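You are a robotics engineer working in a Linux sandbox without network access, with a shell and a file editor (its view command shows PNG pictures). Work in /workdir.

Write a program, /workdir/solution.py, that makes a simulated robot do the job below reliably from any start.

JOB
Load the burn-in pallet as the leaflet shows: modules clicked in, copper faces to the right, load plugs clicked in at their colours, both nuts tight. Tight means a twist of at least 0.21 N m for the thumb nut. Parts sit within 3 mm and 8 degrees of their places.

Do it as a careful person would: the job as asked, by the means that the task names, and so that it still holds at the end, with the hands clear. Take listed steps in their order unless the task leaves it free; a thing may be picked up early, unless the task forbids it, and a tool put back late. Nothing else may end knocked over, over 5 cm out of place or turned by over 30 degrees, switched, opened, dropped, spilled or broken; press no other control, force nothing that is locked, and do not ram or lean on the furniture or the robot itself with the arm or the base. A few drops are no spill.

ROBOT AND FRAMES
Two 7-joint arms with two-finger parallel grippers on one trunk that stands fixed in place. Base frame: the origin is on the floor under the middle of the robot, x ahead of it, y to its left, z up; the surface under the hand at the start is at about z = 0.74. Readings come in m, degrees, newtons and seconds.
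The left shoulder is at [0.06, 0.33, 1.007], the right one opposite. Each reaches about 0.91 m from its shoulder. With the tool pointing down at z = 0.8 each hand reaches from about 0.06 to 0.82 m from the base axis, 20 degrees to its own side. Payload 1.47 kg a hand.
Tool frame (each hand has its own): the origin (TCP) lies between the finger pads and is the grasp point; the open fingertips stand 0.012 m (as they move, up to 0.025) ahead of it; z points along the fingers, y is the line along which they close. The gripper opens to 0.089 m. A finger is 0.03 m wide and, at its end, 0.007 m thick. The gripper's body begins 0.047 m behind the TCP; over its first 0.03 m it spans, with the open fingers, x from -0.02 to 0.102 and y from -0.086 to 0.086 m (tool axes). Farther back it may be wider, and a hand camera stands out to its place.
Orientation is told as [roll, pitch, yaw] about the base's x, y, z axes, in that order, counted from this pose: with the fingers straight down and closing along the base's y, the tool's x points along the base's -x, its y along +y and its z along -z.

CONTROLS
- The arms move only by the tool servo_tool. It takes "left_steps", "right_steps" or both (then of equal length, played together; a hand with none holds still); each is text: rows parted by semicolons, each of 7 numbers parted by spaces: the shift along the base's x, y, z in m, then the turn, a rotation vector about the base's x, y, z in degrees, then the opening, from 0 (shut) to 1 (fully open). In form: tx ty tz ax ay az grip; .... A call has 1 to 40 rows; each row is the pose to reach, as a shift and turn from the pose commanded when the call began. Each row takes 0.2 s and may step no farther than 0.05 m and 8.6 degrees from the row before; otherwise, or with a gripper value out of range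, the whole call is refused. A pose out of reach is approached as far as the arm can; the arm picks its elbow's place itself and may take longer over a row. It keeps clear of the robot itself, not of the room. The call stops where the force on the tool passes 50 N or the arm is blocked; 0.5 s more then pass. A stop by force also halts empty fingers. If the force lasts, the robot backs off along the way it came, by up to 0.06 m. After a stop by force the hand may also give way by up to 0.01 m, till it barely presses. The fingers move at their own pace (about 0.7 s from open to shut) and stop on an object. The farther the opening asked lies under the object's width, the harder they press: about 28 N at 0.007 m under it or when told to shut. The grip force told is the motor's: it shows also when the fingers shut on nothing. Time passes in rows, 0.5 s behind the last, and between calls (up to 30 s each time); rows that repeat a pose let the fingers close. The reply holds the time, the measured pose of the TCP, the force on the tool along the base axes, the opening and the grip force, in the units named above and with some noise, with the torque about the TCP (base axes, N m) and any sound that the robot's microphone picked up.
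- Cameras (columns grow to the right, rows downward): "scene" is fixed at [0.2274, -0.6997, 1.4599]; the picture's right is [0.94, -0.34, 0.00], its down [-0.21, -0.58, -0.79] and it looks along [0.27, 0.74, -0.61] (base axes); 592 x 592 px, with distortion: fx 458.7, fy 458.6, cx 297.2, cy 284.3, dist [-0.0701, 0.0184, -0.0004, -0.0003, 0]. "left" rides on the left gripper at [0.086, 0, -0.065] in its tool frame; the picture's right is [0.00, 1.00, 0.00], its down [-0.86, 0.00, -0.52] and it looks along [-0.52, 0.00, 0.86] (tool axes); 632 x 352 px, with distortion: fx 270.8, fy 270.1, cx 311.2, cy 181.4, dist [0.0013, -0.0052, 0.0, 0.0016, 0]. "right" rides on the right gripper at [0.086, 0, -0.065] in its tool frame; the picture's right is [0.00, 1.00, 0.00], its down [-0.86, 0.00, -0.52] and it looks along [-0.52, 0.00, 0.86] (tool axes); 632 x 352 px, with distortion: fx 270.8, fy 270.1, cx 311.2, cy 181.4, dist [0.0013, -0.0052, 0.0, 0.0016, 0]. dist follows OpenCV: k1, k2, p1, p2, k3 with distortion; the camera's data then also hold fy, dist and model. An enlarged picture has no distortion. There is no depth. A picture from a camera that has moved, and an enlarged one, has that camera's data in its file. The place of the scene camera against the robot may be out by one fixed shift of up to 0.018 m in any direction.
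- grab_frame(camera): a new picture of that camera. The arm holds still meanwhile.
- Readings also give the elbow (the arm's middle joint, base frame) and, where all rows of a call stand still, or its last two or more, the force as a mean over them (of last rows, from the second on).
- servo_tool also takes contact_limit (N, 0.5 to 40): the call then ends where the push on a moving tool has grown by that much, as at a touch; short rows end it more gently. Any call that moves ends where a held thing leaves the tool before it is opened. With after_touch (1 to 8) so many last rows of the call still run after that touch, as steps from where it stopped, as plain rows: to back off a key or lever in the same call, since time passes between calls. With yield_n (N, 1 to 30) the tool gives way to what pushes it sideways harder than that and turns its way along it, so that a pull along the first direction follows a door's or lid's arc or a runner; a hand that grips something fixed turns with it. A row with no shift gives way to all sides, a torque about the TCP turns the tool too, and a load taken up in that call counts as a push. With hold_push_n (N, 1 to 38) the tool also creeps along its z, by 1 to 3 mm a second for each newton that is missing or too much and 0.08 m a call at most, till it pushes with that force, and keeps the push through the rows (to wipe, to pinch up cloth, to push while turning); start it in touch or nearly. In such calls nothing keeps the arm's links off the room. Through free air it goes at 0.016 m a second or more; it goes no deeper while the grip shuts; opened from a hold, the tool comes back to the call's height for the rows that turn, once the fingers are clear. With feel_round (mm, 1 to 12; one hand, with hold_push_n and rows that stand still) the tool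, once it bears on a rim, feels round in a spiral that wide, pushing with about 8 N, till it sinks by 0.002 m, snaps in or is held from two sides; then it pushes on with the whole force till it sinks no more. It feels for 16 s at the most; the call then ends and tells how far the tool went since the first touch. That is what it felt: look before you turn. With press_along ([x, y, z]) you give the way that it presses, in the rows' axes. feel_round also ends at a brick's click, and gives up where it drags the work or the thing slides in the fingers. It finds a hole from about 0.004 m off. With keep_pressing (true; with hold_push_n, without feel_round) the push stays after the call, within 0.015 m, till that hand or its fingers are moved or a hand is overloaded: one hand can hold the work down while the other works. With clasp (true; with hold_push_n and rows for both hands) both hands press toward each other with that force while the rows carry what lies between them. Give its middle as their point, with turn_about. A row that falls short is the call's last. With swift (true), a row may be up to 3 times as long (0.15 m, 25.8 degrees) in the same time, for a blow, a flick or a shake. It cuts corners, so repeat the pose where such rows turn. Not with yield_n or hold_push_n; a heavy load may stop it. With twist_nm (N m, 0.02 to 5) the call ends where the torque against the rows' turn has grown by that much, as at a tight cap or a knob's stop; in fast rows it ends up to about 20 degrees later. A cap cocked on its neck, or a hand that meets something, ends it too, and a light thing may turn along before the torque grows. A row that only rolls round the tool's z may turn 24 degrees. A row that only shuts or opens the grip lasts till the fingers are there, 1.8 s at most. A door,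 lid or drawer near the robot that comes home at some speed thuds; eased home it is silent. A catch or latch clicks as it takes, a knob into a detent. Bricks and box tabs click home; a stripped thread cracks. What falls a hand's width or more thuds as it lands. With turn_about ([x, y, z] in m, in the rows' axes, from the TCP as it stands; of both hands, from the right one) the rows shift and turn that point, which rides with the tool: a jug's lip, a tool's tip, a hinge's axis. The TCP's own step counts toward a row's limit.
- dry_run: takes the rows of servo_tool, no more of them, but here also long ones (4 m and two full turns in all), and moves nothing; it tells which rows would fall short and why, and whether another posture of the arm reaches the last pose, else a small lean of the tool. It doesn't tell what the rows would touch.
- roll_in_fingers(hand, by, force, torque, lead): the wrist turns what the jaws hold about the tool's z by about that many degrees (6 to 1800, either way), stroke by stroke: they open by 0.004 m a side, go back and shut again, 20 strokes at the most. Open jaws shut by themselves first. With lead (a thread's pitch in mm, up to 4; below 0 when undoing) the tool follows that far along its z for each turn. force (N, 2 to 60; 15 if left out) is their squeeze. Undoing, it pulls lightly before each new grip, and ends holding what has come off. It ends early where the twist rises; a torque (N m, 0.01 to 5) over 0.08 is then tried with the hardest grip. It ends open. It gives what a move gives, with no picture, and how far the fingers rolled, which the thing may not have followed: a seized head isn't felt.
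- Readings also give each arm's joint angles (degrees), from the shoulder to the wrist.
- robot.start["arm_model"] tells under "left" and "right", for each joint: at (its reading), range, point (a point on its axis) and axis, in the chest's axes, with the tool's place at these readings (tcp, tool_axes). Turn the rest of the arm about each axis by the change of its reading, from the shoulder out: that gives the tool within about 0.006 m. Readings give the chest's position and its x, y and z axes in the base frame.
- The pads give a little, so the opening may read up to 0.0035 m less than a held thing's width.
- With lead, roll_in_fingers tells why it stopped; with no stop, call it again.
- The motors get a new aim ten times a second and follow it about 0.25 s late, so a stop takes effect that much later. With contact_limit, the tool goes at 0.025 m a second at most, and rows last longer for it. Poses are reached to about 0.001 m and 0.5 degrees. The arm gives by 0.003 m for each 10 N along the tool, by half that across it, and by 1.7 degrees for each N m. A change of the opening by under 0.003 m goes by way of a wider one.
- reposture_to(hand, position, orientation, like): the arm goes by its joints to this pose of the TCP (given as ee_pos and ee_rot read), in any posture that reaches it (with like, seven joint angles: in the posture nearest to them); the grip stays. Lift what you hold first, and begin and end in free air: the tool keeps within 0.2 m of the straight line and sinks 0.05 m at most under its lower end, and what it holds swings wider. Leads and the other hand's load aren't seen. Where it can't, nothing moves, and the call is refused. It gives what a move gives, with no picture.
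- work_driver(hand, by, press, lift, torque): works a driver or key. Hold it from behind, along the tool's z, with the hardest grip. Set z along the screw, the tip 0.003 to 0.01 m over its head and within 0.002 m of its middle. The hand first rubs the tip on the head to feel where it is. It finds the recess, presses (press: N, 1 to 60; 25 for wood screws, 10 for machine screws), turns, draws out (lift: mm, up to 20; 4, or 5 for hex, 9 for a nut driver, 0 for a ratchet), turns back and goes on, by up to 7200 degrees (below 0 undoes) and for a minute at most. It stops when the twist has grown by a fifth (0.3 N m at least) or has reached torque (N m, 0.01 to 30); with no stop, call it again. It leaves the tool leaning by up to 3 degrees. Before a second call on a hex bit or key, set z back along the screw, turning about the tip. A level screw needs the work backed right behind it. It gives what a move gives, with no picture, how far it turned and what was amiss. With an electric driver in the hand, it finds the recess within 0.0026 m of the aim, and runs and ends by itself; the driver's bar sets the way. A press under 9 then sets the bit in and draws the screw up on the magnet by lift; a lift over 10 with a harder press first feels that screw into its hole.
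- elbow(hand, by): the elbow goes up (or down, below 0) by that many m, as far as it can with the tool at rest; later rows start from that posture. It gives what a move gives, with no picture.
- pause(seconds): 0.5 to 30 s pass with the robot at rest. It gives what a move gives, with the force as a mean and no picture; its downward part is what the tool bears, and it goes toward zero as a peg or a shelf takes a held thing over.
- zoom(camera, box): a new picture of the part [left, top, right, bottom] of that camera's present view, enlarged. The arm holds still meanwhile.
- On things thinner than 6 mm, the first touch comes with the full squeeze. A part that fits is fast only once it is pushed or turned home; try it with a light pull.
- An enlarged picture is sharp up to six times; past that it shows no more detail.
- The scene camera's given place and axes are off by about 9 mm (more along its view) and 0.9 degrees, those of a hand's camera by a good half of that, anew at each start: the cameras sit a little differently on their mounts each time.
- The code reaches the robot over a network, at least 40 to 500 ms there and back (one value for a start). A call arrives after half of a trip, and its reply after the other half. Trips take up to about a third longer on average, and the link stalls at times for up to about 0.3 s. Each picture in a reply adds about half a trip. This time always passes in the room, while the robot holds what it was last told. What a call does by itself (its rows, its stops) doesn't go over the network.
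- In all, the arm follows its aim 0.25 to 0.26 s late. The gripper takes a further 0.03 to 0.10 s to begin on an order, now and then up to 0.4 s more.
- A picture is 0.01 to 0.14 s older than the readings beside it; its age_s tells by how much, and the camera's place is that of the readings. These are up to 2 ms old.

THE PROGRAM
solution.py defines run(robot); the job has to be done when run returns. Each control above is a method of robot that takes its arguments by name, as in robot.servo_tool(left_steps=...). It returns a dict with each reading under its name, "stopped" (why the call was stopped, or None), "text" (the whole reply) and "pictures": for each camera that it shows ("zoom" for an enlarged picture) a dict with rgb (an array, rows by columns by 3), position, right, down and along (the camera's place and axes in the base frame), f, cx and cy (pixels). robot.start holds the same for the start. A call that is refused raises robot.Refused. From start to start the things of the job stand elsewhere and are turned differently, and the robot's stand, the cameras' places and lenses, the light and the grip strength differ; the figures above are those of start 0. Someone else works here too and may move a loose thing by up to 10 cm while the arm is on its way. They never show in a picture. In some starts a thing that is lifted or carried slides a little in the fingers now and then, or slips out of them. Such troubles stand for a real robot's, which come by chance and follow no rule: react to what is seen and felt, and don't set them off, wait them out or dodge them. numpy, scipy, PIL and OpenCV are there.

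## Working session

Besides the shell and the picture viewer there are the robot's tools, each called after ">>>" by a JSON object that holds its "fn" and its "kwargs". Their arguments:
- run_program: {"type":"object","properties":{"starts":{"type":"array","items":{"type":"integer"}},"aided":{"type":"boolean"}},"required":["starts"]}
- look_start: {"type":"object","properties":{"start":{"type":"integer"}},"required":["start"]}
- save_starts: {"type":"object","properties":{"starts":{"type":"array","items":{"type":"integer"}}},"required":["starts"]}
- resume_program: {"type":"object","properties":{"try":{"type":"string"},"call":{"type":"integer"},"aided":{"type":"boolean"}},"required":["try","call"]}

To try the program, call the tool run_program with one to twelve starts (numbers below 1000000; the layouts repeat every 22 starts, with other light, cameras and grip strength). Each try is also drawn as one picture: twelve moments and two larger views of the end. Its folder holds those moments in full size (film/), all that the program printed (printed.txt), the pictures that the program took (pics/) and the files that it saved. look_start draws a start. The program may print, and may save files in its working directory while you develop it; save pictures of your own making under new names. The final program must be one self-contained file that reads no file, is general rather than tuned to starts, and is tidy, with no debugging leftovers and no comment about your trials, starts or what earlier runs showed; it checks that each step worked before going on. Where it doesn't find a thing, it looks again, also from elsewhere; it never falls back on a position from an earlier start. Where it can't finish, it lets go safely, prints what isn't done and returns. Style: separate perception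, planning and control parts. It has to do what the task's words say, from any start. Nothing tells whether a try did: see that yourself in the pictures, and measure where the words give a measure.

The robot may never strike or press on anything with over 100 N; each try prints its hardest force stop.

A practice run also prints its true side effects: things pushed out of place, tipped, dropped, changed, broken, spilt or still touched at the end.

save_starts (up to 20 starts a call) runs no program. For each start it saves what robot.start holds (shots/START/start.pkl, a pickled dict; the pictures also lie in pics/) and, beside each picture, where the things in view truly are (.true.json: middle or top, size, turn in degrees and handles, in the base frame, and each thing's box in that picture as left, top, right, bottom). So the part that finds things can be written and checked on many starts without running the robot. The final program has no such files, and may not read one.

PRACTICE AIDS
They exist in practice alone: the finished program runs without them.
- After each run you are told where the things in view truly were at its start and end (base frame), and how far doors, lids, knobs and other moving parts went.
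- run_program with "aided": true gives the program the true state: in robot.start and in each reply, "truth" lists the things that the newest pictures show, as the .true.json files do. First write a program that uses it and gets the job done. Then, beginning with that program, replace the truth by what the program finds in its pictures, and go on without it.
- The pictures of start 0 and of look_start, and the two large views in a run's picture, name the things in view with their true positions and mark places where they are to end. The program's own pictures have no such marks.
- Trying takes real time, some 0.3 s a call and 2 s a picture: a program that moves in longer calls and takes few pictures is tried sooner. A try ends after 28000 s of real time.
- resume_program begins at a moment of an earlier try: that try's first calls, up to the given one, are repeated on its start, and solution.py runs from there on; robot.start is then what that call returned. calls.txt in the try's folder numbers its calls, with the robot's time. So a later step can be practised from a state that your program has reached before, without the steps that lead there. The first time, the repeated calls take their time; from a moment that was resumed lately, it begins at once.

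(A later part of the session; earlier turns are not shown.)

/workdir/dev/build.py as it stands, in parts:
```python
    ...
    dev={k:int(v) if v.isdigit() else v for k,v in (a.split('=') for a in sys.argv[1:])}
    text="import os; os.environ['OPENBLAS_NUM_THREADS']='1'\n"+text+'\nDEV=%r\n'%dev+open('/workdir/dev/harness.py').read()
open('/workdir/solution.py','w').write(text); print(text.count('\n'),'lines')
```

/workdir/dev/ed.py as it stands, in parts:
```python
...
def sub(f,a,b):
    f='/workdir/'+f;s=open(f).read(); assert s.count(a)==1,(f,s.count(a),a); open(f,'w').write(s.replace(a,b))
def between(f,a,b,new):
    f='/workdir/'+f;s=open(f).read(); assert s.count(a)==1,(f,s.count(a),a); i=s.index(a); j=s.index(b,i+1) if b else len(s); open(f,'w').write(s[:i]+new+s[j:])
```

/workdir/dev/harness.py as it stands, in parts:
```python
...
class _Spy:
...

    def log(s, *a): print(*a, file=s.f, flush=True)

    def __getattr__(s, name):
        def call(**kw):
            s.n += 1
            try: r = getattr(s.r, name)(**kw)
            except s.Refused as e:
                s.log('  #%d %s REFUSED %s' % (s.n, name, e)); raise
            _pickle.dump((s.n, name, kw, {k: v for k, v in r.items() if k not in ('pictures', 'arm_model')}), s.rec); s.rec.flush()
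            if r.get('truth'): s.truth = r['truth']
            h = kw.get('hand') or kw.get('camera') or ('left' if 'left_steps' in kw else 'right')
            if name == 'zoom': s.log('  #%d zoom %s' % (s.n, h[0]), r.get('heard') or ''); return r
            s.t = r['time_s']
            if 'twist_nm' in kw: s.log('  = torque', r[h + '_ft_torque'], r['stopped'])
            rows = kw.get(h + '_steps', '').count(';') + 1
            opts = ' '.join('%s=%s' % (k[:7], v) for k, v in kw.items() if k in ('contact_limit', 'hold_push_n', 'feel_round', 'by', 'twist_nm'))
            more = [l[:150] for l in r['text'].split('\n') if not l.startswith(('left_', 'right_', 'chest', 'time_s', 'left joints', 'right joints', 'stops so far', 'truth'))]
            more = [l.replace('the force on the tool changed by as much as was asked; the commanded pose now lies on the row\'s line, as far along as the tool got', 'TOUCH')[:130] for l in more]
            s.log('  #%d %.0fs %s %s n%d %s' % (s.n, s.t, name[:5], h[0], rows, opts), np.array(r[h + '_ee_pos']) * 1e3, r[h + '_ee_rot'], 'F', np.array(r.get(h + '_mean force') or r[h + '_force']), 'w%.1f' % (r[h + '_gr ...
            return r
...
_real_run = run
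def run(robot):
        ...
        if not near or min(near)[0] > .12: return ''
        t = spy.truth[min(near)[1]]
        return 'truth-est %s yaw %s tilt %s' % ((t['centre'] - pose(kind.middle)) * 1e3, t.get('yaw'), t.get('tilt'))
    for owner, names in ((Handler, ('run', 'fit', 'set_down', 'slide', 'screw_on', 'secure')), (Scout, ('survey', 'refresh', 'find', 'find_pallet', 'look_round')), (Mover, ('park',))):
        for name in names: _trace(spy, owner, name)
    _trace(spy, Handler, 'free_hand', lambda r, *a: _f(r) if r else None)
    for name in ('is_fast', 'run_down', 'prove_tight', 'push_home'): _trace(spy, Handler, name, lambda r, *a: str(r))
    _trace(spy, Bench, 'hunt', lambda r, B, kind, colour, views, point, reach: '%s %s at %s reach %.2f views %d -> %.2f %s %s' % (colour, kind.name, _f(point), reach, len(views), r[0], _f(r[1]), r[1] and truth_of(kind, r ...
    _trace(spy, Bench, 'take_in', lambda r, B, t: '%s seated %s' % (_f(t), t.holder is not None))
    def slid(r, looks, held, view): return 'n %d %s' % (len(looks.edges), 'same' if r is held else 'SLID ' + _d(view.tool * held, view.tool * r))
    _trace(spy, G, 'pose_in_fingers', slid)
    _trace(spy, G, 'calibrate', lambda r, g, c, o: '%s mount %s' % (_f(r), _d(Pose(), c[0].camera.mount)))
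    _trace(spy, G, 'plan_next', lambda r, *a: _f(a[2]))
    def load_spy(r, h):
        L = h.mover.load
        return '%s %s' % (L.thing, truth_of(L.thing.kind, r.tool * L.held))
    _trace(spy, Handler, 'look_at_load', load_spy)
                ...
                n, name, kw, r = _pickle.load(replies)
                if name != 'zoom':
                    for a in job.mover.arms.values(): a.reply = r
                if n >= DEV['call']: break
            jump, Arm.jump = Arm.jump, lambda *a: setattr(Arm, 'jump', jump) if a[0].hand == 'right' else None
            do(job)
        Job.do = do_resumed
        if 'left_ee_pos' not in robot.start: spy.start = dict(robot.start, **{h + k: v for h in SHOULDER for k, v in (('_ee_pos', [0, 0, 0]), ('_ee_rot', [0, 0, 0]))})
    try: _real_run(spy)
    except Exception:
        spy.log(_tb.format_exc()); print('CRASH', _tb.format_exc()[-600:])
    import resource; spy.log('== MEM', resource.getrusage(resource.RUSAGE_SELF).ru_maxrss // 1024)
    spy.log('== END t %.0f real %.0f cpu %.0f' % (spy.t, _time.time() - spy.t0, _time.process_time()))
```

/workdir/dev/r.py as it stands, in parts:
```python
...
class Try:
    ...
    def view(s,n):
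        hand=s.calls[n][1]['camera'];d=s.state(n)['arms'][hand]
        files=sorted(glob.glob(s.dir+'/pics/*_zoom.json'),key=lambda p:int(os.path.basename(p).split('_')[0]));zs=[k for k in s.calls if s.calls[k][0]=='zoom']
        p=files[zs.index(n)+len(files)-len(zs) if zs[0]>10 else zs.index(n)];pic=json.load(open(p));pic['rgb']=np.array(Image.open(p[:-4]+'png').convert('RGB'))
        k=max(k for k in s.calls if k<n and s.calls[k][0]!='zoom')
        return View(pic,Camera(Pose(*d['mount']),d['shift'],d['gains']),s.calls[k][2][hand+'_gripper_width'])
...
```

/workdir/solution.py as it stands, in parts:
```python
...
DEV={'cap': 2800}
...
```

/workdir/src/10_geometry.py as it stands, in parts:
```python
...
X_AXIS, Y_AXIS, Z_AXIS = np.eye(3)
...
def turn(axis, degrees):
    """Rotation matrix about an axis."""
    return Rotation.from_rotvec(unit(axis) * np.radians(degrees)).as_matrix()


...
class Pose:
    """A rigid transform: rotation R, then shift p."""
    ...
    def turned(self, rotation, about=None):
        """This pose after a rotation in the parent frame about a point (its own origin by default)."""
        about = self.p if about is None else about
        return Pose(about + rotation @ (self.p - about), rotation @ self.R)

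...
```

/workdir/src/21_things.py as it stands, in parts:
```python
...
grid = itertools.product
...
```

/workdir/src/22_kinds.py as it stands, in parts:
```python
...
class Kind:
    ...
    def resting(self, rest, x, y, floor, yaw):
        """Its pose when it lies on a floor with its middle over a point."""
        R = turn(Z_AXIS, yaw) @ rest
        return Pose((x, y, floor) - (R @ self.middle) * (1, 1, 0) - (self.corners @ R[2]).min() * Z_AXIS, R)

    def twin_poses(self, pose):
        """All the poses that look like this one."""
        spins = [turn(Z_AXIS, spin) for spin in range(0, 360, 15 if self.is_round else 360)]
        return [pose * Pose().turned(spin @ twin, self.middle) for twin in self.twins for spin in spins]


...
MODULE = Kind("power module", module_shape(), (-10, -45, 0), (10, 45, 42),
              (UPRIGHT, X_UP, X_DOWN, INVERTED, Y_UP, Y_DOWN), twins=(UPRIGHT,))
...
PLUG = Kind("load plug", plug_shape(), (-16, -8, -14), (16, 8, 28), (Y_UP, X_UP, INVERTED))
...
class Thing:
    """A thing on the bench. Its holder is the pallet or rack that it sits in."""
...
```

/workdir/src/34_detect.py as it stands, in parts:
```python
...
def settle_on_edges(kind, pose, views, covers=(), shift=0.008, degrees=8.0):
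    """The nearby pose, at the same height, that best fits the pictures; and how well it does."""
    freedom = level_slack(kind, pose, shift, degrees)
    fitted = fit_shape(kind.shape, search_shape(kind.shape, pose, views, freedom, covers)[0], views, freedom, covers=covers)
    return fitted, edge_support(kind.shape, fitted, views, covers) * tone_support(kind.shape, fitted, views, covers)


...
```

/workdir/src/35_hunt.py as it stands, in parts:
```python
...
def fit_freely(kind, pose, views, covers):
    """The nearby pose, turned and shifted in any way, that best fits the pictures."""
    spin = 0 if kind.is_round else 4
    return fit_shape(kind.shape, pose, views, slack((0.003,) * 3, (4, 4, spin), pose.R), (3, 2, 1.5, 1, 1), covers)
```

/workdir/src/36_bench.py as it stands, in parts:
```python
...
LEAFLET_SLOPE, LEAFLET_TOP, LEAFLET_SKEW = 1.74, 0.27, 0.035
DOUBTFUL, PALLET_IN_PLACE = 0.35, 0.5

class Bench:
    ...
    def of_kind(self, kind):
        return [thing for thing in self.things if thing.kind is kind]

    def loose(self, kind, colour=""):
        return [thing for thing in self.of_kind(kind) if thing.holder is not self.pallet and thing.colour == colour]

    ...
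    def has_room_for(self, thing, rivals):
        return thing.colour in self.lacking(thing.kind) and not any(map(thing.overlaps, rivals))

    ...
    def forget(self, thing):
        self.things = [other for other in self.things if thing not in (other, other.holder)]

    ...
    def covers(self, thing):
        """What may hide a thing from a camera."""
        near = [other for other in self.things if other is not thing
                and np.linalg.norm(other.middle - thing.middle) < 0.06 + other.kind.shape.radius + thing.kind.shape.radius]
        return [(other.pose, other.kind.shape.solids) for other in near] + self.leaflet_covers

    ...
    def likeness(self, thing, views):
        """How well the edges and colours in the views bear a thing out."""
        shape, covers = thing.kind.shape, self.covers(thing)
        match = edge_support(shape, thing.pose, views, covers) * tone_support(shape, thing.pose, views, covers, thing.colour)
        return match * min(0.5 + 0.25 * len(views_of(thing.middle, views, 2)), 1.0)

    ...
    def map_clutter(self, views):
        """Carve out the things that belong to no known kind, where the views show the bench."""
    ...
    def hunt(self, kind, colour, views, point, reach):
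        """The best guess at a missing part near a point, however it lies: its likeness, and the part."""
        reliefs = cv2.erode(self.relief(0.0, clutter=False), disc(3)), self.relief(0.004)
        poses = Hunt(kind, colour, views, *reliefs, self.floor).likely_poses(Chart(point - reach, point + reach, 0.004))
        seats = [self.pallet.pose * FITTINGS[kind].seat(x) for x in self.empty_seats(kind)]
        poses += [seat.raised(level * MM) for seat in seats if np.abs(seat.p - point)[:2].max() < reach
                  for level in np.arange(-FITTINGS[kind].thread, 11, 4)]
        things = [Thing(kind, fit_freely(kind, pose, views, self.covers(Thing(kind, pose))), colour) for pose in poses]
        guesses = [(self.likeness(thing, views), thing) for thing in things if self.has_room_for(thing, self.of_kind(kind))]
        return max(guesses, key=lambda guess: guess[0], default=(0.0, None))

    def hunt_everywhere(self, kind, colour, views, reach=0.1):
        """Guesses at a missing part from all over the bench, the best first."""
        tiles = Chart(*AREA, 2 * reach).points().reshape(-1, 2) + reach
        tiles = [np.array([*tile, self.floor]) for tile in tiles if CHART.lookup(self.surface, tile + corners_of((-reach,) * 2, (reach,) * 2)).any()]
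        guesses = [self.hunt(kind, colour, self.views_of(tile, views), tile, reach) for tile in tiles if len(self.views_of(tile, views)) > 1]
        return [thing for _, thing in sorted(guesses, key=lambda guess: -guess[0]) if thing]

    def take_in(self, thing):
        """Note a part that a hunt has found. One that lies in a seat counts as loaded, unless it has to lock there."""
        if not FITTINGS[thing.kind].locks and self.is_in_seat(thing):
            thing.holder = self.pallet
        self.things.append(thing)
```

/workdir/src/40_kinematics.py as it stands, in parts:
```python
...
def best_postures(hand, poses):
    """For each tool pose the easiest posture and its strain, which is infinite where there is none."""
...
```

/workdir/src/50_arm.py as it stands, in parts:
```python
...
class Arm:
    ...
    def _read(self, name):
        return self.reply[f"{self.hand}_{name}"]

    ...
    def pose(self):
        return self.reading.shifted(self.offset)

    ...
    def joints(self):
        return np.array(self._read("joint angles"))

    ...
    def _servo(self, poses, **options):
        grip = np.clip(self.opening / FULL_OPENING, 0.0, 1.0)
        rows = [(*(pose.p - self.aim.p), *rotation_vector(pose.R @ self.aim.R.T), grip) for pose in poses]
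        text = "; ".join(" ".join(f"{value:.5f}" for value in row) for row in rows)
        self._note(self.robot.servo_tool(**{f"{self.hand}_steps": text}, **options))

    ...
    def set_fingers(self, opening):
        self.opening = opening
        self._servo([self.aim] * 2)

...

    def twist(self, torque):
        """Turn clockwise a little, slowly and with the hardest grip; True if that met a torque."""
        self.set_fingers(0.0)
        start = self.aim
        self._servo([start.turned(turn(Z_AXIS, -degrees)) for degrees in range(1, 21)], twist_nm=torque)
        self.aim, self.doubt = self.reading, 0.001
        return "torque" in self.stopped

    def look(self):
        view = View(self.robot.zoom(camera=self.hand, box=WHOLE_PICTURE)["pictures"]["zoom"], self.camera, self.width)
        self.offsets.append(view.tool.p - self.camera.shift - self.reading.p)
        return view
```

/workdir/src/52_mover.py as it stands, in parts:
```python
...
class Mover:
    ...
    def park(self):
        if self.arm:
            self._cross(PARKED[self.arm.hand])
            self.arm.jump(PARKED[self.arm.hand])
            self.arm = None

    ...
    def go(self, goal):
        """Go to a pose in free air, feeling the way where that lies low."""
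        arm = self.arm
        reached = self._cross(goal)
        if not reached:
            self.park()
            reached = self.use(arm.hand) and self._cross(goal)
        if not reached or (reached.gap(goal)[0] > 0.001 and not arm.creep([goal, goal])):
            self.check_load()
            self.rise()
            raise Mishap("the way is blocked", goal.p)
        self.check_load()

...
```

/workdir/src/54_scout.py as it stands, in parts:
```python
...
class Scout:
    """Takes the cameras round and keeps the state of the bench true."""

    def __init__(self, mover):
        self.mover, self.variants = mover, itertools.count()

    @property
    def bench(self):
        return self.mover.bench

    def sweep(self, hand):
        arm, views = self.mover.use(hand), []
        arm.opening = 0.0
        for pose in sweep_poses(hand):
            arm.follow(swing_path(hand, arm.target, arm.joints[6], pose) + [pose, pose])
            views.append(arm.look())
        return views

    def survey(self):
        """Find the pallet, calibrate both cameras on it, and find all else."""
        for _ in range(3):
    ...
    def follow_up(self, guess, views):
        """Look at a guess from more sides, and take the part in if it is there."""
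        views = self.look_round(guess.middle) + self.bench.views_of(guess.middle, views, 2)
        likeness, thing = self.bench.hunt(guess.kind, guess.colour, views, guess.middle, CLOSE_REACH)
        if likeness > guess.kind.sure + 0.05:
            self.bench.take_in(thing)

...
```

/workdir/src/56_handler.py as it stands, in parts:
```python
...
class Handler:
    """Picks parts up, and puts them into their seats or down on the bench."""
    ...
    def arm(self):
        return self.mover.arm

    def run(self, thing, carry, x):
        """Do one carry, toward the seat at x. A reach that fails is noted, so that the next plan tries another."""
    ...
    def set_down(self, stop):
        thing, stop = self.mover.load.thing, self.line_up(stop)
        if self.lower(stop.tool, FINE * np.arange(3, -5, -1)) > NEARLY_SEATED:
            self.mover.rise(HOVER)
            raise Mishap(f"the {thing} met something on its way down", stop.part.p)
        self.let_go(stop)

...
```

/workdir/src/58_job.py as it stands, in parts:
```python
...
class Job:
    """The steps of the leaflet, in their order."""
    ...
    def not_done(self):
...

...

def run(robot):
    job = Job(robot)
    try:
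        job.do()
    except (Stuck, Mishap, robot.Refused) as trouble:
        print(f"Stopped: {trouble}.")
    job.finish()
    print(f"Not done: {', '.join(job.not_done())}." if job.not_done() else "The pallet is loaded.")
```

```bash
cd /workdir; for s in 9 4; do L=runs/018_start$s/log.txt; n=$(grep -n "> screw_on" $L | tail -1 | cut -d: -f1); sed -n "$((n-4)),\$p" $L | grep -v "zoom" | cut -c1-330; done
```

```text
  = look_at_load thumb nut  cpu0.6
  = follow_pallet True d[ 0.1 -0.6  0. ] r[ 0.  0. -0.] sup 0.59 n 344
  #403 1179s servo l n14 contact=3.0 [602.2 231.5 870.1] [0.1, -0.1, -165.7] F [ 0.3 -0.3  0. ] w29.5 q [ -7  22  20 105  -9  53  30] ["stopped in row 12 (left hand): the force on the tool changed by as much as was asked; the commanded pose now lies on the row's lin"]
  = insert -0.001 off [-0.5 -0.1 -0.7] clicks 5 cpu0.0
> screw_on 
  #404 1242s roll_ l n1 by=1800 [601.7 231.4 866.2] [0.8, 0.0, -15.9] F [ 0.1  0.1 -0. ] w44.4 q  ['fingers rolled: 1110.0', 'strokes: 7']
  #405 1302s roll_ l n1 by=1800 [601.8 231.3 863.3] [0.6, 0.3, -16.0] F [-0.2  0.1 -0.1] w44.4 q  ['fingers rolled: 900.0', 'strokes: 6']
  #406 1326s roll_ l n1 by=1100.4000000000005 [601.5 231.2 863. ] [0.0, -0.6, 49.3] F [ 0.1 -0.1  0.1] w44.4 q  ['fingers rolled: 135.0', 'strokes: 3', 'stopped: the twist at the wrist rose to the torque asked for']
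  = run_down 2145.0 cpu0.2
  #407 1328s servo l n2  [601.5 231.2 863.1] [0.0, -0.6, 49.3] F [ 0.   0.1 -0. ] w46.2 q  
  #408 1330s servo l n6  [601.8 230.4 893.6] [0.0, -0.6, 49.3] F [-0.1 -0.5 -0.3] w46.2 q  
  = shows thumb nut True views 1 match 0.60 d[0.1 0.6 0. ] r[0. 0. 0.]  cpu0.0
== ADVANCE thumb nut call 409 t 1330 real 2408 cpu 96
> secure thumb nut@P(598.7 -68.7 831.7 y59.4 t0.0)
> park 
  #410 1336s servo l n22  [ 313.1  535.4 1051.6] [0.2, 0.2, -153.1] F [-0.6  0.4  0.2] w46.2 q [-44 -30   4 131   2  79 -14] 
  #411 1338s servo l n2  [ 299.4  550.9 1061.5] [0.0, 0.1, -145.2] F [ 0.1  0.  -0.8] w46.2 q  
  #412 1339s repos l n1  [ 300.1  550.1 1060.3] [0.0, 0.1, -145.2] F [0.2 0.4 0.7] w46.2 q [-43 -30   0 129   0  80  -8] 
  #413 1343s servo r n16  [600.1 -68.1 892.8] [-0.3, -0.1, -120.7] F [0.2 0.  0.3] w46.2 q [  0  33  33  89 -19  63 -21] 
  = follow_pallet True d[-0.3  0.4  0. ] r[0. 0. 0.] sup 0.76 n 224
  #415 1346s servo r n10 contact=3.0 [598.7 -68.4 861.3] [-0.3, -0.1, -120.7] F [ 0.7 -0.3 -0.5] w46.2 q  
  #416 1348s servo r n2  [598.6 -68.6 862.2] [-0.3, -0.1, -120.7] F [-0.3  0.3  0.1] w29.9 q  
  = torque [0.09, 0.1, 0.05] stopped in row 19 (right hand): the torque grew by the amount asked; the commanded pose is now the measured one
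  #417 1354s servo r n20 twist_n=0.28 [598.6 -68.4 862. ] [0.0, -0.1, -138.2] F [-1.9 -0.1  1.2] w28.9 q [  2  34  29  92 -18  58  -4] ['stopped in row 19 (right hand): the torque grew by the amount asked; the commanded pose is now the measured one']
  = prove_tight True cpu0.0
  #418 1355s servo r n2  [598.6 -68.4 862. ] [0.0, -0.1, -138.2] F [ 0.2  0.1 -0. ] w46.3 q  
  #419 1358s servo r n6  [598.4 -67.8 892.6] [0.0, -0.1, -138.2] F [-1.2  0.6 -0.7] w46.3 q  
> secure thumb nut@P(601.7 231.6 831.7 y-165.6 t0.0)
> park 
  #420 1362s servo r n16  [ 298.4 -554.7 1061.7] [-0.2, 0.1, 145.1] F [0.1 0.3 0.5] w46.3 q [-37 -29  -4 128  -2  80  -6] 
  #421 1363s repos r n1  [ 299.5 -550.7 1060.2] [-0.1, 0.1, 145.1] F [-0.7 -0.1  0.3] w46.3 q [-43 -30   0 129   0  80  -8] 
  #422 1367s servo l n14  [601.8 229.8 892.2] [-0.3, 0.2, -165.8] F [ 0.7 -0.4  0.2] w46.2 q [-15  22  29 104 -13  57  33] 
  = follow_pallet True d[0.1 0.1 0. ] r[ 0.  0. -0.] sup 0.61 n 369
  #424 1370s servo l n10 contact=3.0 [601.6 231.9 861.8] [-0.3, 0.2, -165.7] F [-0.5  0.2  0.8] w46.2 q  
  #425 1372s servo l n2  [601.8 231.5 862.2] [-0.2, 0.2, -165.6] F [ 0.  -0.4  0.1] w29.6 q  
  = torque [-0.08, 0.05, 0.02] stopped in row 2 (left hand): the torque grew by the amount asked; the commanded pose is now the measured one
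  #426 1373s servo l n20 twist_n=0.28 [601.9 231.5 862.2] [-0.2, 0.2, -165.8] F [-0.2  0.7 -0.4] w29.6 q [-17  24  30 106 -16  53  35] ['stopped in row 2 (left hand): the torque grew by the amount asked; the commanded pose is now the measured one']
  = prove_tight True cpu0.0
  #427 1375s servo l n2  [601.9 231.5 862.2] [-0.2, 0.2, -165.7] F [-0.2  0.1  0. ] w45.7 q  
  #428 1377s servo l n6  [602.4 231.4 892.4] [-0.1, 0.3, -165.7] F [ 0.  -0.7 -0.3] w45.7 q  
> park 
  #429 1381s servo l n14  [ 300.2  549.6 1060.2] [0.2, 0.1, -144.9] F [ 0.  -0.1 -0.1] w45.7 q [-43 -30   1 129   0  80  -8] 
  #430 1382s repos l n1  [ 300.2  549.6 1060.2] [0.1, 0.1, -145.0] F [-0.5  0.9  0. ] w45.7 q [-43 -30   1 129   0  80  -8] 
== MEM 417
== END t 1382 real 2480 cpu 97
  = look_at_load thumb nut  cpu0.5
  = follow_pallet True d[0.1 0.2 0. ] r[0.  0.  0.1] sup 0.72 n 289
  #534 1542s servo r n14 contact=3.0 [606.8 -44.2 870. ] [0.3, 0.2, -136.2] F [-0.3 -1.   0.5] w30.1 q [  2  38  33  86 -23  62  -2] ["stopped in row 12 (right hand): the force on the tool changed by as much as was asked; the commanded pose now lies on the row's li"]
  = insert -0.001 off [-0.1  0.3 -0.7] clicks 4 cpu0.0
> screw_on 
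  #535 1604s roll_ r n1 by=1800 [606.8 -44.5 867. ] [0.5, 0.5, 43.3] F [-0.2 -0.2  0. ] w45.2 q  ['fingers rolled: 1080.0', 'strokes: 7']
  #536 1665s roll_ r n1 by=1800 [606.9 -44.6 865.3] [0.8, 0.2, 43.0] F [ 0.1 -0.1 -0.3] w45.2 q  ['fingers rolled: 900.0', 'strokes: 6']
  #537 1698s roll_ r n1 by=1130.4000000000005 [606.9 -44.5 864.1] [-0.4, -0.2, -118.4] F [ 0.1 -0.2  0. ] w45.6 q  ['fingers rolled: 208.0', 'strokes: 4', 'stopped: the twist at the wrist rose to the torque asked for']
  = run_down 2188.0 cpu0.2
  #538 1700s servo r n2  [607.  -44.6 864.1] [-0.4, -0.2, -118.4] F [ 0.4  0.  -0.3] w45.6 q  
  #539 1702s servo r n6  [606.9 -44.  894.6] [-0.3, -0.1, -118.4] F [-0.8  0.  -0.2] w45.6 q  
  = shows thumb nut True views 1 match 0.78 d[-0.5  0.2  0. ] r[0. 0. 0.]  cpu0.1
== ADVANCE thumb nut call 540 t 1702 real 3028 cpu 194
> secure thumb nut@P(611.6 255.7 831.7 y-16.0 t0.0)
> park 
  #541 1707s servo r n17  [ 296.9 -553.  1063.2] [-0.1, 0.1, 145.3] F [0.  0.8 0.6] w45.6 q [-24 -31 -14 129  -7  81   0] 
  #542 1708s repos r n1  [ 300.  -550.5 1060.1] [-0.2, 0.1, 145.2] F [ 0.  -0.4  0.6] w45.6 q [-43 -30   0 129   0  80  -8] 
  #543 1712s servo l n14  [609.5 255.4 891.6] [0.0, 0.1, 164.0] F [-0.4 -0.1  0.3] w46.6 q [-14  22  25 103 -11  56   0] 
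  = follow_pallet True d[-0.1 -0.2  0. ] r[ 0.  0. -0.] sup 0.65 n 316
  #545 1715s servo l n10 contact=3.0 [611.6 255.3 862.5] [0.0, 0.0, 164.0] F [-0.6  0.4 -0.2] w46.6 q  
  #546 1717s servo l n2  [611.7 255.1 862.9] [0.0, 0.0, 164.1] F [ 0.1 -0.3  0. ] w29.3 q  
  = torque [0.03, 0.02, 0.1] None
  #547 1722s servo l n20 twist_n=0.28 [611.9 254.9 862.4] [0.0, 0.1, 143.8] F [-0.3  0.1  2. ] w29.4 q [-18  25  29 104 -15  53 -18] 
  #548 1734s roll_ l n1 by=1440.0 [611.8 255.  862.4] [0.0, 0.0, 135.1] F [-0.  -0.  -0.3] w44.3 q  ['fingers rolled: 2.0', 'strokes: 2', 'stopped: the twist at the wrist rose to the torque asked for']
  = run_down 90.0 cpu0.0
  #549 1735s servo l n2  [611.8 255.  862.4] [0.0, 0.0, 135.2] F [ 0.3 -0.   0. ] w29.1 q  
  = torque [0.02, -0.1, 0.0] stopped in row 3 (left hand): the torque grew by the amount asked; the commanded pose is now the measured one
  #550 1736s servo l n20 twist_n=0.28 [611.9 254.9 862.4] [0.0, 0.0, 135.0] F [ 1.4 -0.8 -0.3] w29.1 q [-19  26  30 104 -15  54 -26] ['stopped in row 3 (left hand): the torque grew by the amount asked; the commanded pose is now the measured one']
  = prove_tight True cpu0.1
  #551 1738s servo l n2  [611.9 254.9 862.4] [0.1, 0.0, 135.0] F [-0.   0.1  0.1] w46.4 q  
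  #552 1740s servo l n6  [611.9 254.8 891.7] [0.1, 0.0, 135.0] F [ 0.9  0.1 -0.2] w46.4 q  
> secure thumb nut@P(606.3 -44.4 831.7 y44.0 t0.0)
> park 
  #553 1744s servo l n14  [ 300.7  551.4 1063.7] [0.2, 0.0, -145.0] F [-0.5  0.2  0.3] w46.4 q [-49 -29   5 128   2  81 -10] 
  #554 1745s repos l n1  [ 299.8  550.1 1060.6] [0.1, -0.1, -145.1] F [ 0.2 -0.9 -0.7] w46.4 q [-43 -30   0 129   0  80  -8] 
  #555 1749s servo r n17  [611.4 -44.4 890.4] [-0.1, 0.0, -135.8] F [-0.2 -1.   0.2] w45.6 q [  2  38  34  82 -22  66  -4] 
  = follow_pallet True d[-0.2  0.4  0. ] r[0.  0.  0.1] sup 0.68 n 262
  #557 1753s servo r n10 contact=3.0 [606.5 -43.7 862.7] [-0.1, -0.1, -135.8] F [0.1 0.7 0.6] w45.6 q  
  #558 1754s servo r n2  [606.7 -44.3 863. ] [0.0, 0.0, -135.9] F [ 0.9 -0.9  0.1] w29.8 q  
  = torque [-0.01, 0.1, 0.04] stopped in row 13 (right hand): the torque grew by the amount asked; the commanded pose is now the measured one
  #559 1758s servo r n20 twist_n=0.28 [606.7 -44.4 862.7] [0.0, 0.1, -147.7] F [ 1.2 -0.9  0.7] w29.0 q [  4  38  31  86 -21  61   7] ['stopped in row 13 (right hand): the torque grew by the amount asked; the commanded pose is now the measured one']
  = prove_tight True cpu0.0
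  #560 1760s servo r n2  [606.7 -44.4 862.7] [0.1, 0.1, -147.6] F [ 0.1 -0.   0. ] w46.2 q  
  #561 1762s servo r n6  [606.  -43.7 893.5] [0.1, 0.1, -147.6] F [-0.1 -0.3  0.1] w46.2 q  
> park 
  #562 1766s servo r n17  [ 299.4 -549.1 1061.4] [0.0, 0.2, 145.0] F [-1.  -0.7 -0.8] w46.2 q [-38 -30  -2 129  -1  80  -6] 
  #563 1767s repos r n1  [ 300.1 -550.1 1060.2] [0.0, 0.1, 145.1] F [ 0.5 -0.6 -0.4] w46.2 q [-43 -30   0 129   0  80  -8] 
== MEM 462
== END t 1767 real 3151 cpu 195
```

```bash
cd /workdir/dev; cat > u7.py <<'E'
from r import *
for name in ('018_start9','018_start4','018_start8'):
    T=Try(name)
    tq=np.array([r['right_ft_torque'] for n,(c,kw,r) in T.calls.items() if c=='servo_tool' and 'left_steps' in kw])
    print(tq.mean(0).round(3),tq.std(0).round(3),len(tq))
    tq=np.array([r['left_ft_torque'] for n,(c,kw,r) in T.calls.items() if c=='servo_tool' and 'left_steps' in kw and kw['left_steps'].count(';')==1 and r['left_gripper_width']>.036])
    print(tq.mean(0).round(3),tq.std(0).round(3),len(tq))
T=Try('018_start9')
print(T.calls[425][2]['text'][:1500]); print(T.calls[406][2]['text'][:1500])
E
python3 u7.py
```

```text
[ 0.002 -0.002  0.   ] [0.02  0.021 0.021] 155
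[ 0.001  0.007 -0.013] [0.014 0.016 0.021] 14
[ 0.001 -0.001  0.001] [0.019 0.02  0.021] 231
[0.002 0.001 0.009] [0.026 0.023 0.025] 14
[-0.001 -0.002  0.003] [0.021 0.021 0.02 ] 164
[ 0.001 -0.003 -0.005] [0.021 0.021 0.01 ] 14
time_s: 1372.0
left_ee_pos: [0.6018, 0.2315, 0.8622]
left_ee_rot: [-0.2, 0.2, -165.6]
left_force: [-0.1, -0.7, 0.7]
left_mean force: [0.0, -0.44, 0.08]
left_ft_torque: [0.07, 0.0, -0.03]
left_gripper_width: 0.0296
left_grip_force: 28.0
left_joint angles: [-17.1, 24.9, 30.9, 106.1, -16.0, 53.2, 35.5]
left_elbow: [0.2264, 0.3527, 1.2546]
right_ee_pos: [0.2995, -0.5506, 1.0602]
right_ee_rot: [-0.1, 0.1, 145.2]
right_force: [0.9, -0.7, -0.1]
right_mean force: [0.19, 0.1, -0.01]
right_ft_torque: [-0.01, 0.02, 0.02]
right_gripper_width: 0.0463
right_grip_force: 0.1
right_joint angles: [-43.2, -30.0, 0.4, 129.5, 0.3, 80.4, -8.1]
right_elbow: [-0.0102, -0.259, 1.286]
left joints allow a turn about the tool's z of: [230.0, -150.0]
chest position: [-0.0001, -0.0001, 1.0072]
chest axes: [[1.0, 0.0, 0.0], [0.0, 1.0, 0.0], [0.0, 0.0, 1.0]]
time_s: 1326.4
left_ee_pos: [0.6015, 0.2312, 0.863]
left_ee_rot: [0.0, -0.6, 49.3]
left_force: [0.9, 0.0, -0.5]
left_mean force: [0.1, -0.05, 0.07]
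left_ft_torque: [-0.03, 0.01, 0.03]
left_gripper_width: 0.0444
left_grip_force: 0.1
left_joint angles: [-10.7, 23.2, 23.7, 106.5, -12.3, 52.4, -111.9]
left_elbow: [0.2198, 0.3401, 1.2584]
right_ee_pos: [0.2999, -0.5501, 1.0599]
right_ee_rot: [-0.1, 0.0, 145.0]
right_force: [0.1, -0.3, -0.1]
right_mean force: [-0.07, -0.09, -0.03]
right_ft_torque: [-0.05, -0.01, 0.04]
right_gripper_width: 0.0462
right_grip_force: 0.0
right_joint angles: [-43.2, -30.0, 0.4, 129.5, 0.3, 80.4, -7.9]
right_elbow: [-0.0135, -0.2619, 1.2847]
chest position: [-0.0001, -0.0001, 1.0072]
chest axes: [[1.0, 0.0, 0.0], [0.0, 1.0, 0.0], [0.0, 0.0, 1.0]]
fingers rolled: 135.0
strokes: 3
stopped: the twist at the wrist rose to the torque asked for
```

```bash
cd /workdir/dev; python3 - <<'E'
from ed import *
sub('src/22_kinds.py','''    def twin_poses(self, pose):''','''    def laid_flat(self, pose, floor):
        """The pose of rest on a floor that a pose comes near to, or None."""
        x, y, z = pose(self.middle)
        for twin, rest in grid(self.twin_poses(pose), self.rests):
            if twin.R[2] @ rest[2] > 0.985:
                flat = self.resting(rest, x, y, floor, Pose(R=twin.R @ rest.T).yaw)
                return flat if abs(flat(self.middle)[2] - z) < 0.005 else None
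        return None

    def twin_poses(self, pose):''')
between('src/36_bench.py','''        things = [Thing(kind, fit_freely(kind, pose, views''','''    def hunt_everywhere''','''        tilted = [Thing(kind, fit_freely(kind, pose, views, self.covers(Thing(kind, pose))), colour) for pose in poses]
        flat = [Thing(kind, settle_on_edges(kind, pose, views, self.covers(thing), 0.003, 4.0)[0], colour)
                for thing in tilted if (pose := kind.laid_flat(thing.pose, self.floor))]
        guesses = [(self.likeness(thing, views), thing) for thing in tilted + flat if self.has_room_for(thing, self.of_kind(kind))]
        return max(guesses, key=lambda guess: guess[0] + FLAT_BONUS * (guess[1] in flat), default=(0.0, None))

''')
sub('src/36_bench.py','DOUBTFUL, PALLET_IN_PLACE = 0.35, 0.5','DOUBTFUL, PALLET_IN_PLACE, FLAT_BONUS = 0.35, 0.5, 0.12')
sub('src/36_bench.py','''    def take_in(self, thing):''','''    def take_in(self, thing, views):''')
sub('src/36_bench.py','''            thing.holder = self.pallet
        self.things.append(thing)''','''            thing.holder = self.pallet
        self.things.append(thing)
        self.map_clutter(views)''')
sub('src/54_scout.py','self.bench.take_in(thing)','self.bench.take_in(thing, views)')
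sub('dev/harness.py',"lambda r, B, t: '%s seated","lambda r, B, t, v: '%s seated")
sub('src/56_handler.py','FINE * np.arange(3, -5, -1)) > NEARLY','FINE * np.arange(3, -10, -1)) > NEARLY')
sub('src/50_arm.py','''    @property
    def width(self):''','''    @property
    def is_twisted(self):
        """Whether the wrist has folded over the wrong way, so that it cannot follow the usual paths."""
        return self.joints[5] < best_postures(self.hand, [self.pose])[0][0, 5] - 70

    @property
    def width(self):''')
sub('src/52_mover.py','''        if not reached:
            self.park()''','''        if not reached or (arm.is_twisted and not self.load):
            self.park()''')
between('src/50_arm.py','''    def twist(self, torque):''','''    def look(self):''','''    def twist(self, torque):
        """Turn clockwise with the hardest grip until it is met, then wind up; True once the hand holds a torque at rest."""
        self.set_fingers(0.0)
        self._servo([self.aim.turned(turn(Z_AXIS, -degrees)) for degrees in range(1, 21)], twist_nm=torque)
        for _ in range(10):
            if self._read("ft_torque")[2] < torque:
                self._servo([self.aim.turned(turn(Z_AXIS, -0.25))] * 2)
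        self.aim, self.doubt = self.reading, 0.001
        return self._read("ft_torque")[2] >= torque

''')
between('src/58_job.py','def run(robot):',None,'''def run(robot):
    job = Job(robot)
    for stage in (job.do, job.finish):
        try:
            stage()
        except Exception as trouble:
            print(f"Stopped: {trouble}.")
    print(f"Not done: {', '.join(job.not_done())}." if job.not_done() else "The pallet is loaded.")
''')
sub('dev/harness.py',"if 'twist_nm' in kw: s.log(","if s.torque: s.log(")
sub('dev/harness.py',"    def log(s, *a)","    torque = False\n    def log(s, *a)")
sub('dev/harness.py',"""    try: _real_run(spy)
""","""    def loud(name):
        fn = getattr(Job, name)
        def stage(job):
            spy.job = job
            try: return fn(job)
            except (Stuck, Mishap): raise
            except Exception:
                spy.log(_tb.format_exc()); print('CRASH', _tb.format_exc()[-600:]); raise
        setattr(Job, name, stage)
    loud('do'); loud('finish')
    proof = Handler.prove_tight
    def proof_spy(h):
        spy.torque = True
        if DEV.get('unscrew') and len(spy.job.tight) == 0 and not DEV.get('did'):
            DEV['did'] = 1; a = h.arm; spy.log('== BREAKAWAY before proof'); a.set_fingers(0.0)
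            for k in range(10): a._servo([a.aim.turned(turn(Z_AXIS, 0.25 if k < 6 else 3))] * 2)
            a.aim = a.reading; spy.log('== TIGHTEN')
            for k in range(24): a._servo([a.aim.turned(turn(Z_AXIS, -1.0 if a._read('ft_torque')[2] < .3 else -.15))] * 2)
            a.aim = a.reading
        r = proof(h); spy.torque = False
        return r
    Handler.prove_tight = proof_spy
    try: _real_run(spy)
""")
E
cat > u8.py <<'E'
from r import *
np.set_printoptions(precision=1,suppress=True)
for name,ns,kind,col in (('018_start0',(273,285,297,321),PLUG,'orange'),('018_start6',(130,),MODULE,''),('018_start7',(296,322),PLUG,'blue'),('018_start4',(305,),PLUG,'orange')):
  for n in ns:
    T=Try(name);n=max(k for k in T.states if k<=n);B=T.bench(n)
    zs=[k for k in T.calls if T.calls[k][0]=='zoom' and k<=n][-5:]
    t=B.loose(kind,col)[0];B.forget(t);t0=time.time()
    l,g=B.hunt(kind,col,[T.view(k) for k in zs],t.middle,.04)
    print(name,n,'was',t.middle*1e3,t.pose.R[2].round(2),'now %.2f'%l,g.middle*1e3,np.round(g.pose.R[2]*100),'%.1fs'%(time.time()-t0))
E
python3 u8.py
```

```text
018_start0 273 was [ 876.6 -142.1  746.6] [-0.  1. -0.] now 0.57 [ 876.1 -142.3  747.5] [  0. 100.   0.] 7.8s
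018_start0 285 was [ 877.2 -141.9  744.4] [-0.  1.  0.] now 0.55 [ 876.2 -142.3  747.5] [  0. 100.   0.] 6.8s
018_start0 297 was [ 877.1 -141.8  745.3] [ 0.  1. -0.] now 0.56 [ 876.4 -142.   747.5] [  0. 100.   0.] 8.5s
018_start0 321 was [ 879.5 -141.1  758.6] [-0.1  0.2 -1. ] now 0.55 [ 876.3 -141.9  747.5] [  0. 100.   0.] 8.0s
018_start6 130 was [479.2  94.  756.2] [-0.9  0.  -0.4] now 0.90 [479.2  94.  756.2] [-91.  -0. -41.] 13.9s
018_start7 296 was [ 420.3 -137.6  745.6] [-0.1  1.  -0.1] now 0.66 [ 420.6 -137.9  747.4] [  0. 100.   0.] 11.0s
018_start7 322 was [ 420.3 -137.3  744.7] [-0.1  1.  -0. ] now 0.61 [ 420.8 -137.9  747.4] [  0. 100.   0.] 10.6s
018_start4 303 was [ 722.  -293.   766.7] [0.  0.1 1. ] now 0.82 [ 722.2 -293.1  766.7] [  1.   5. 100.] 6.9s
```

```bash
cd /workdir; ls; wc -l src/*.py; cat dev/build.py; df -h . | tail -1
```

```text
data
dev
old
pics
runs
shots
solution.py
src
start0
    17 src/00_header.py
   117 src/10_geometry.py
   101 src/20_shapes.py
   158 src/21_things.py
    91 src/22_kinds.py
    33 src/23_fittings.py
   168 src/30_views.py
   124 src/32_fit.py
   205 src/34_detect.py
   123 src/35_hunt.py
   239 src/36_bench.py
    57 src/38_held.py
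   101 src/40_kinematics.py
   120 src/42_grasps.py
   302 src/44_plans.py
    77 src/46_routes.py
   163 src/50_arm.py
   115 src/52_mover.py
   120 src/54_scout.py
   250 src/56_handler.py
    97 src/58_job.py
  2778 total
"""build.py [final | key=value ...]: joins the source parts into solution.py (with the harness unless final)."""
import glob,sys
text='\n\n'.join(open(f).read().rstrip()+'\n' for f in sorted(glob.glob('/workdir/src/*.py')))
if sys.argv[1:]!=['final']:
    dev={k:int(v) if v.isdigit() else v for k,v in (a.split('=') for a in sys.argv[1:])}
    text="import os; os.environ['OPENBLAS_NUM_THREADS']='1'\n"+text+'\nDEV=%r\n'%dev+open('/workdir/dev/harness.py').read()
open('/workdir/solution.py','w').write(text); print(text.count('\n'),'lines')
/dev/vda        252G  3.4G   78G   5% /
```

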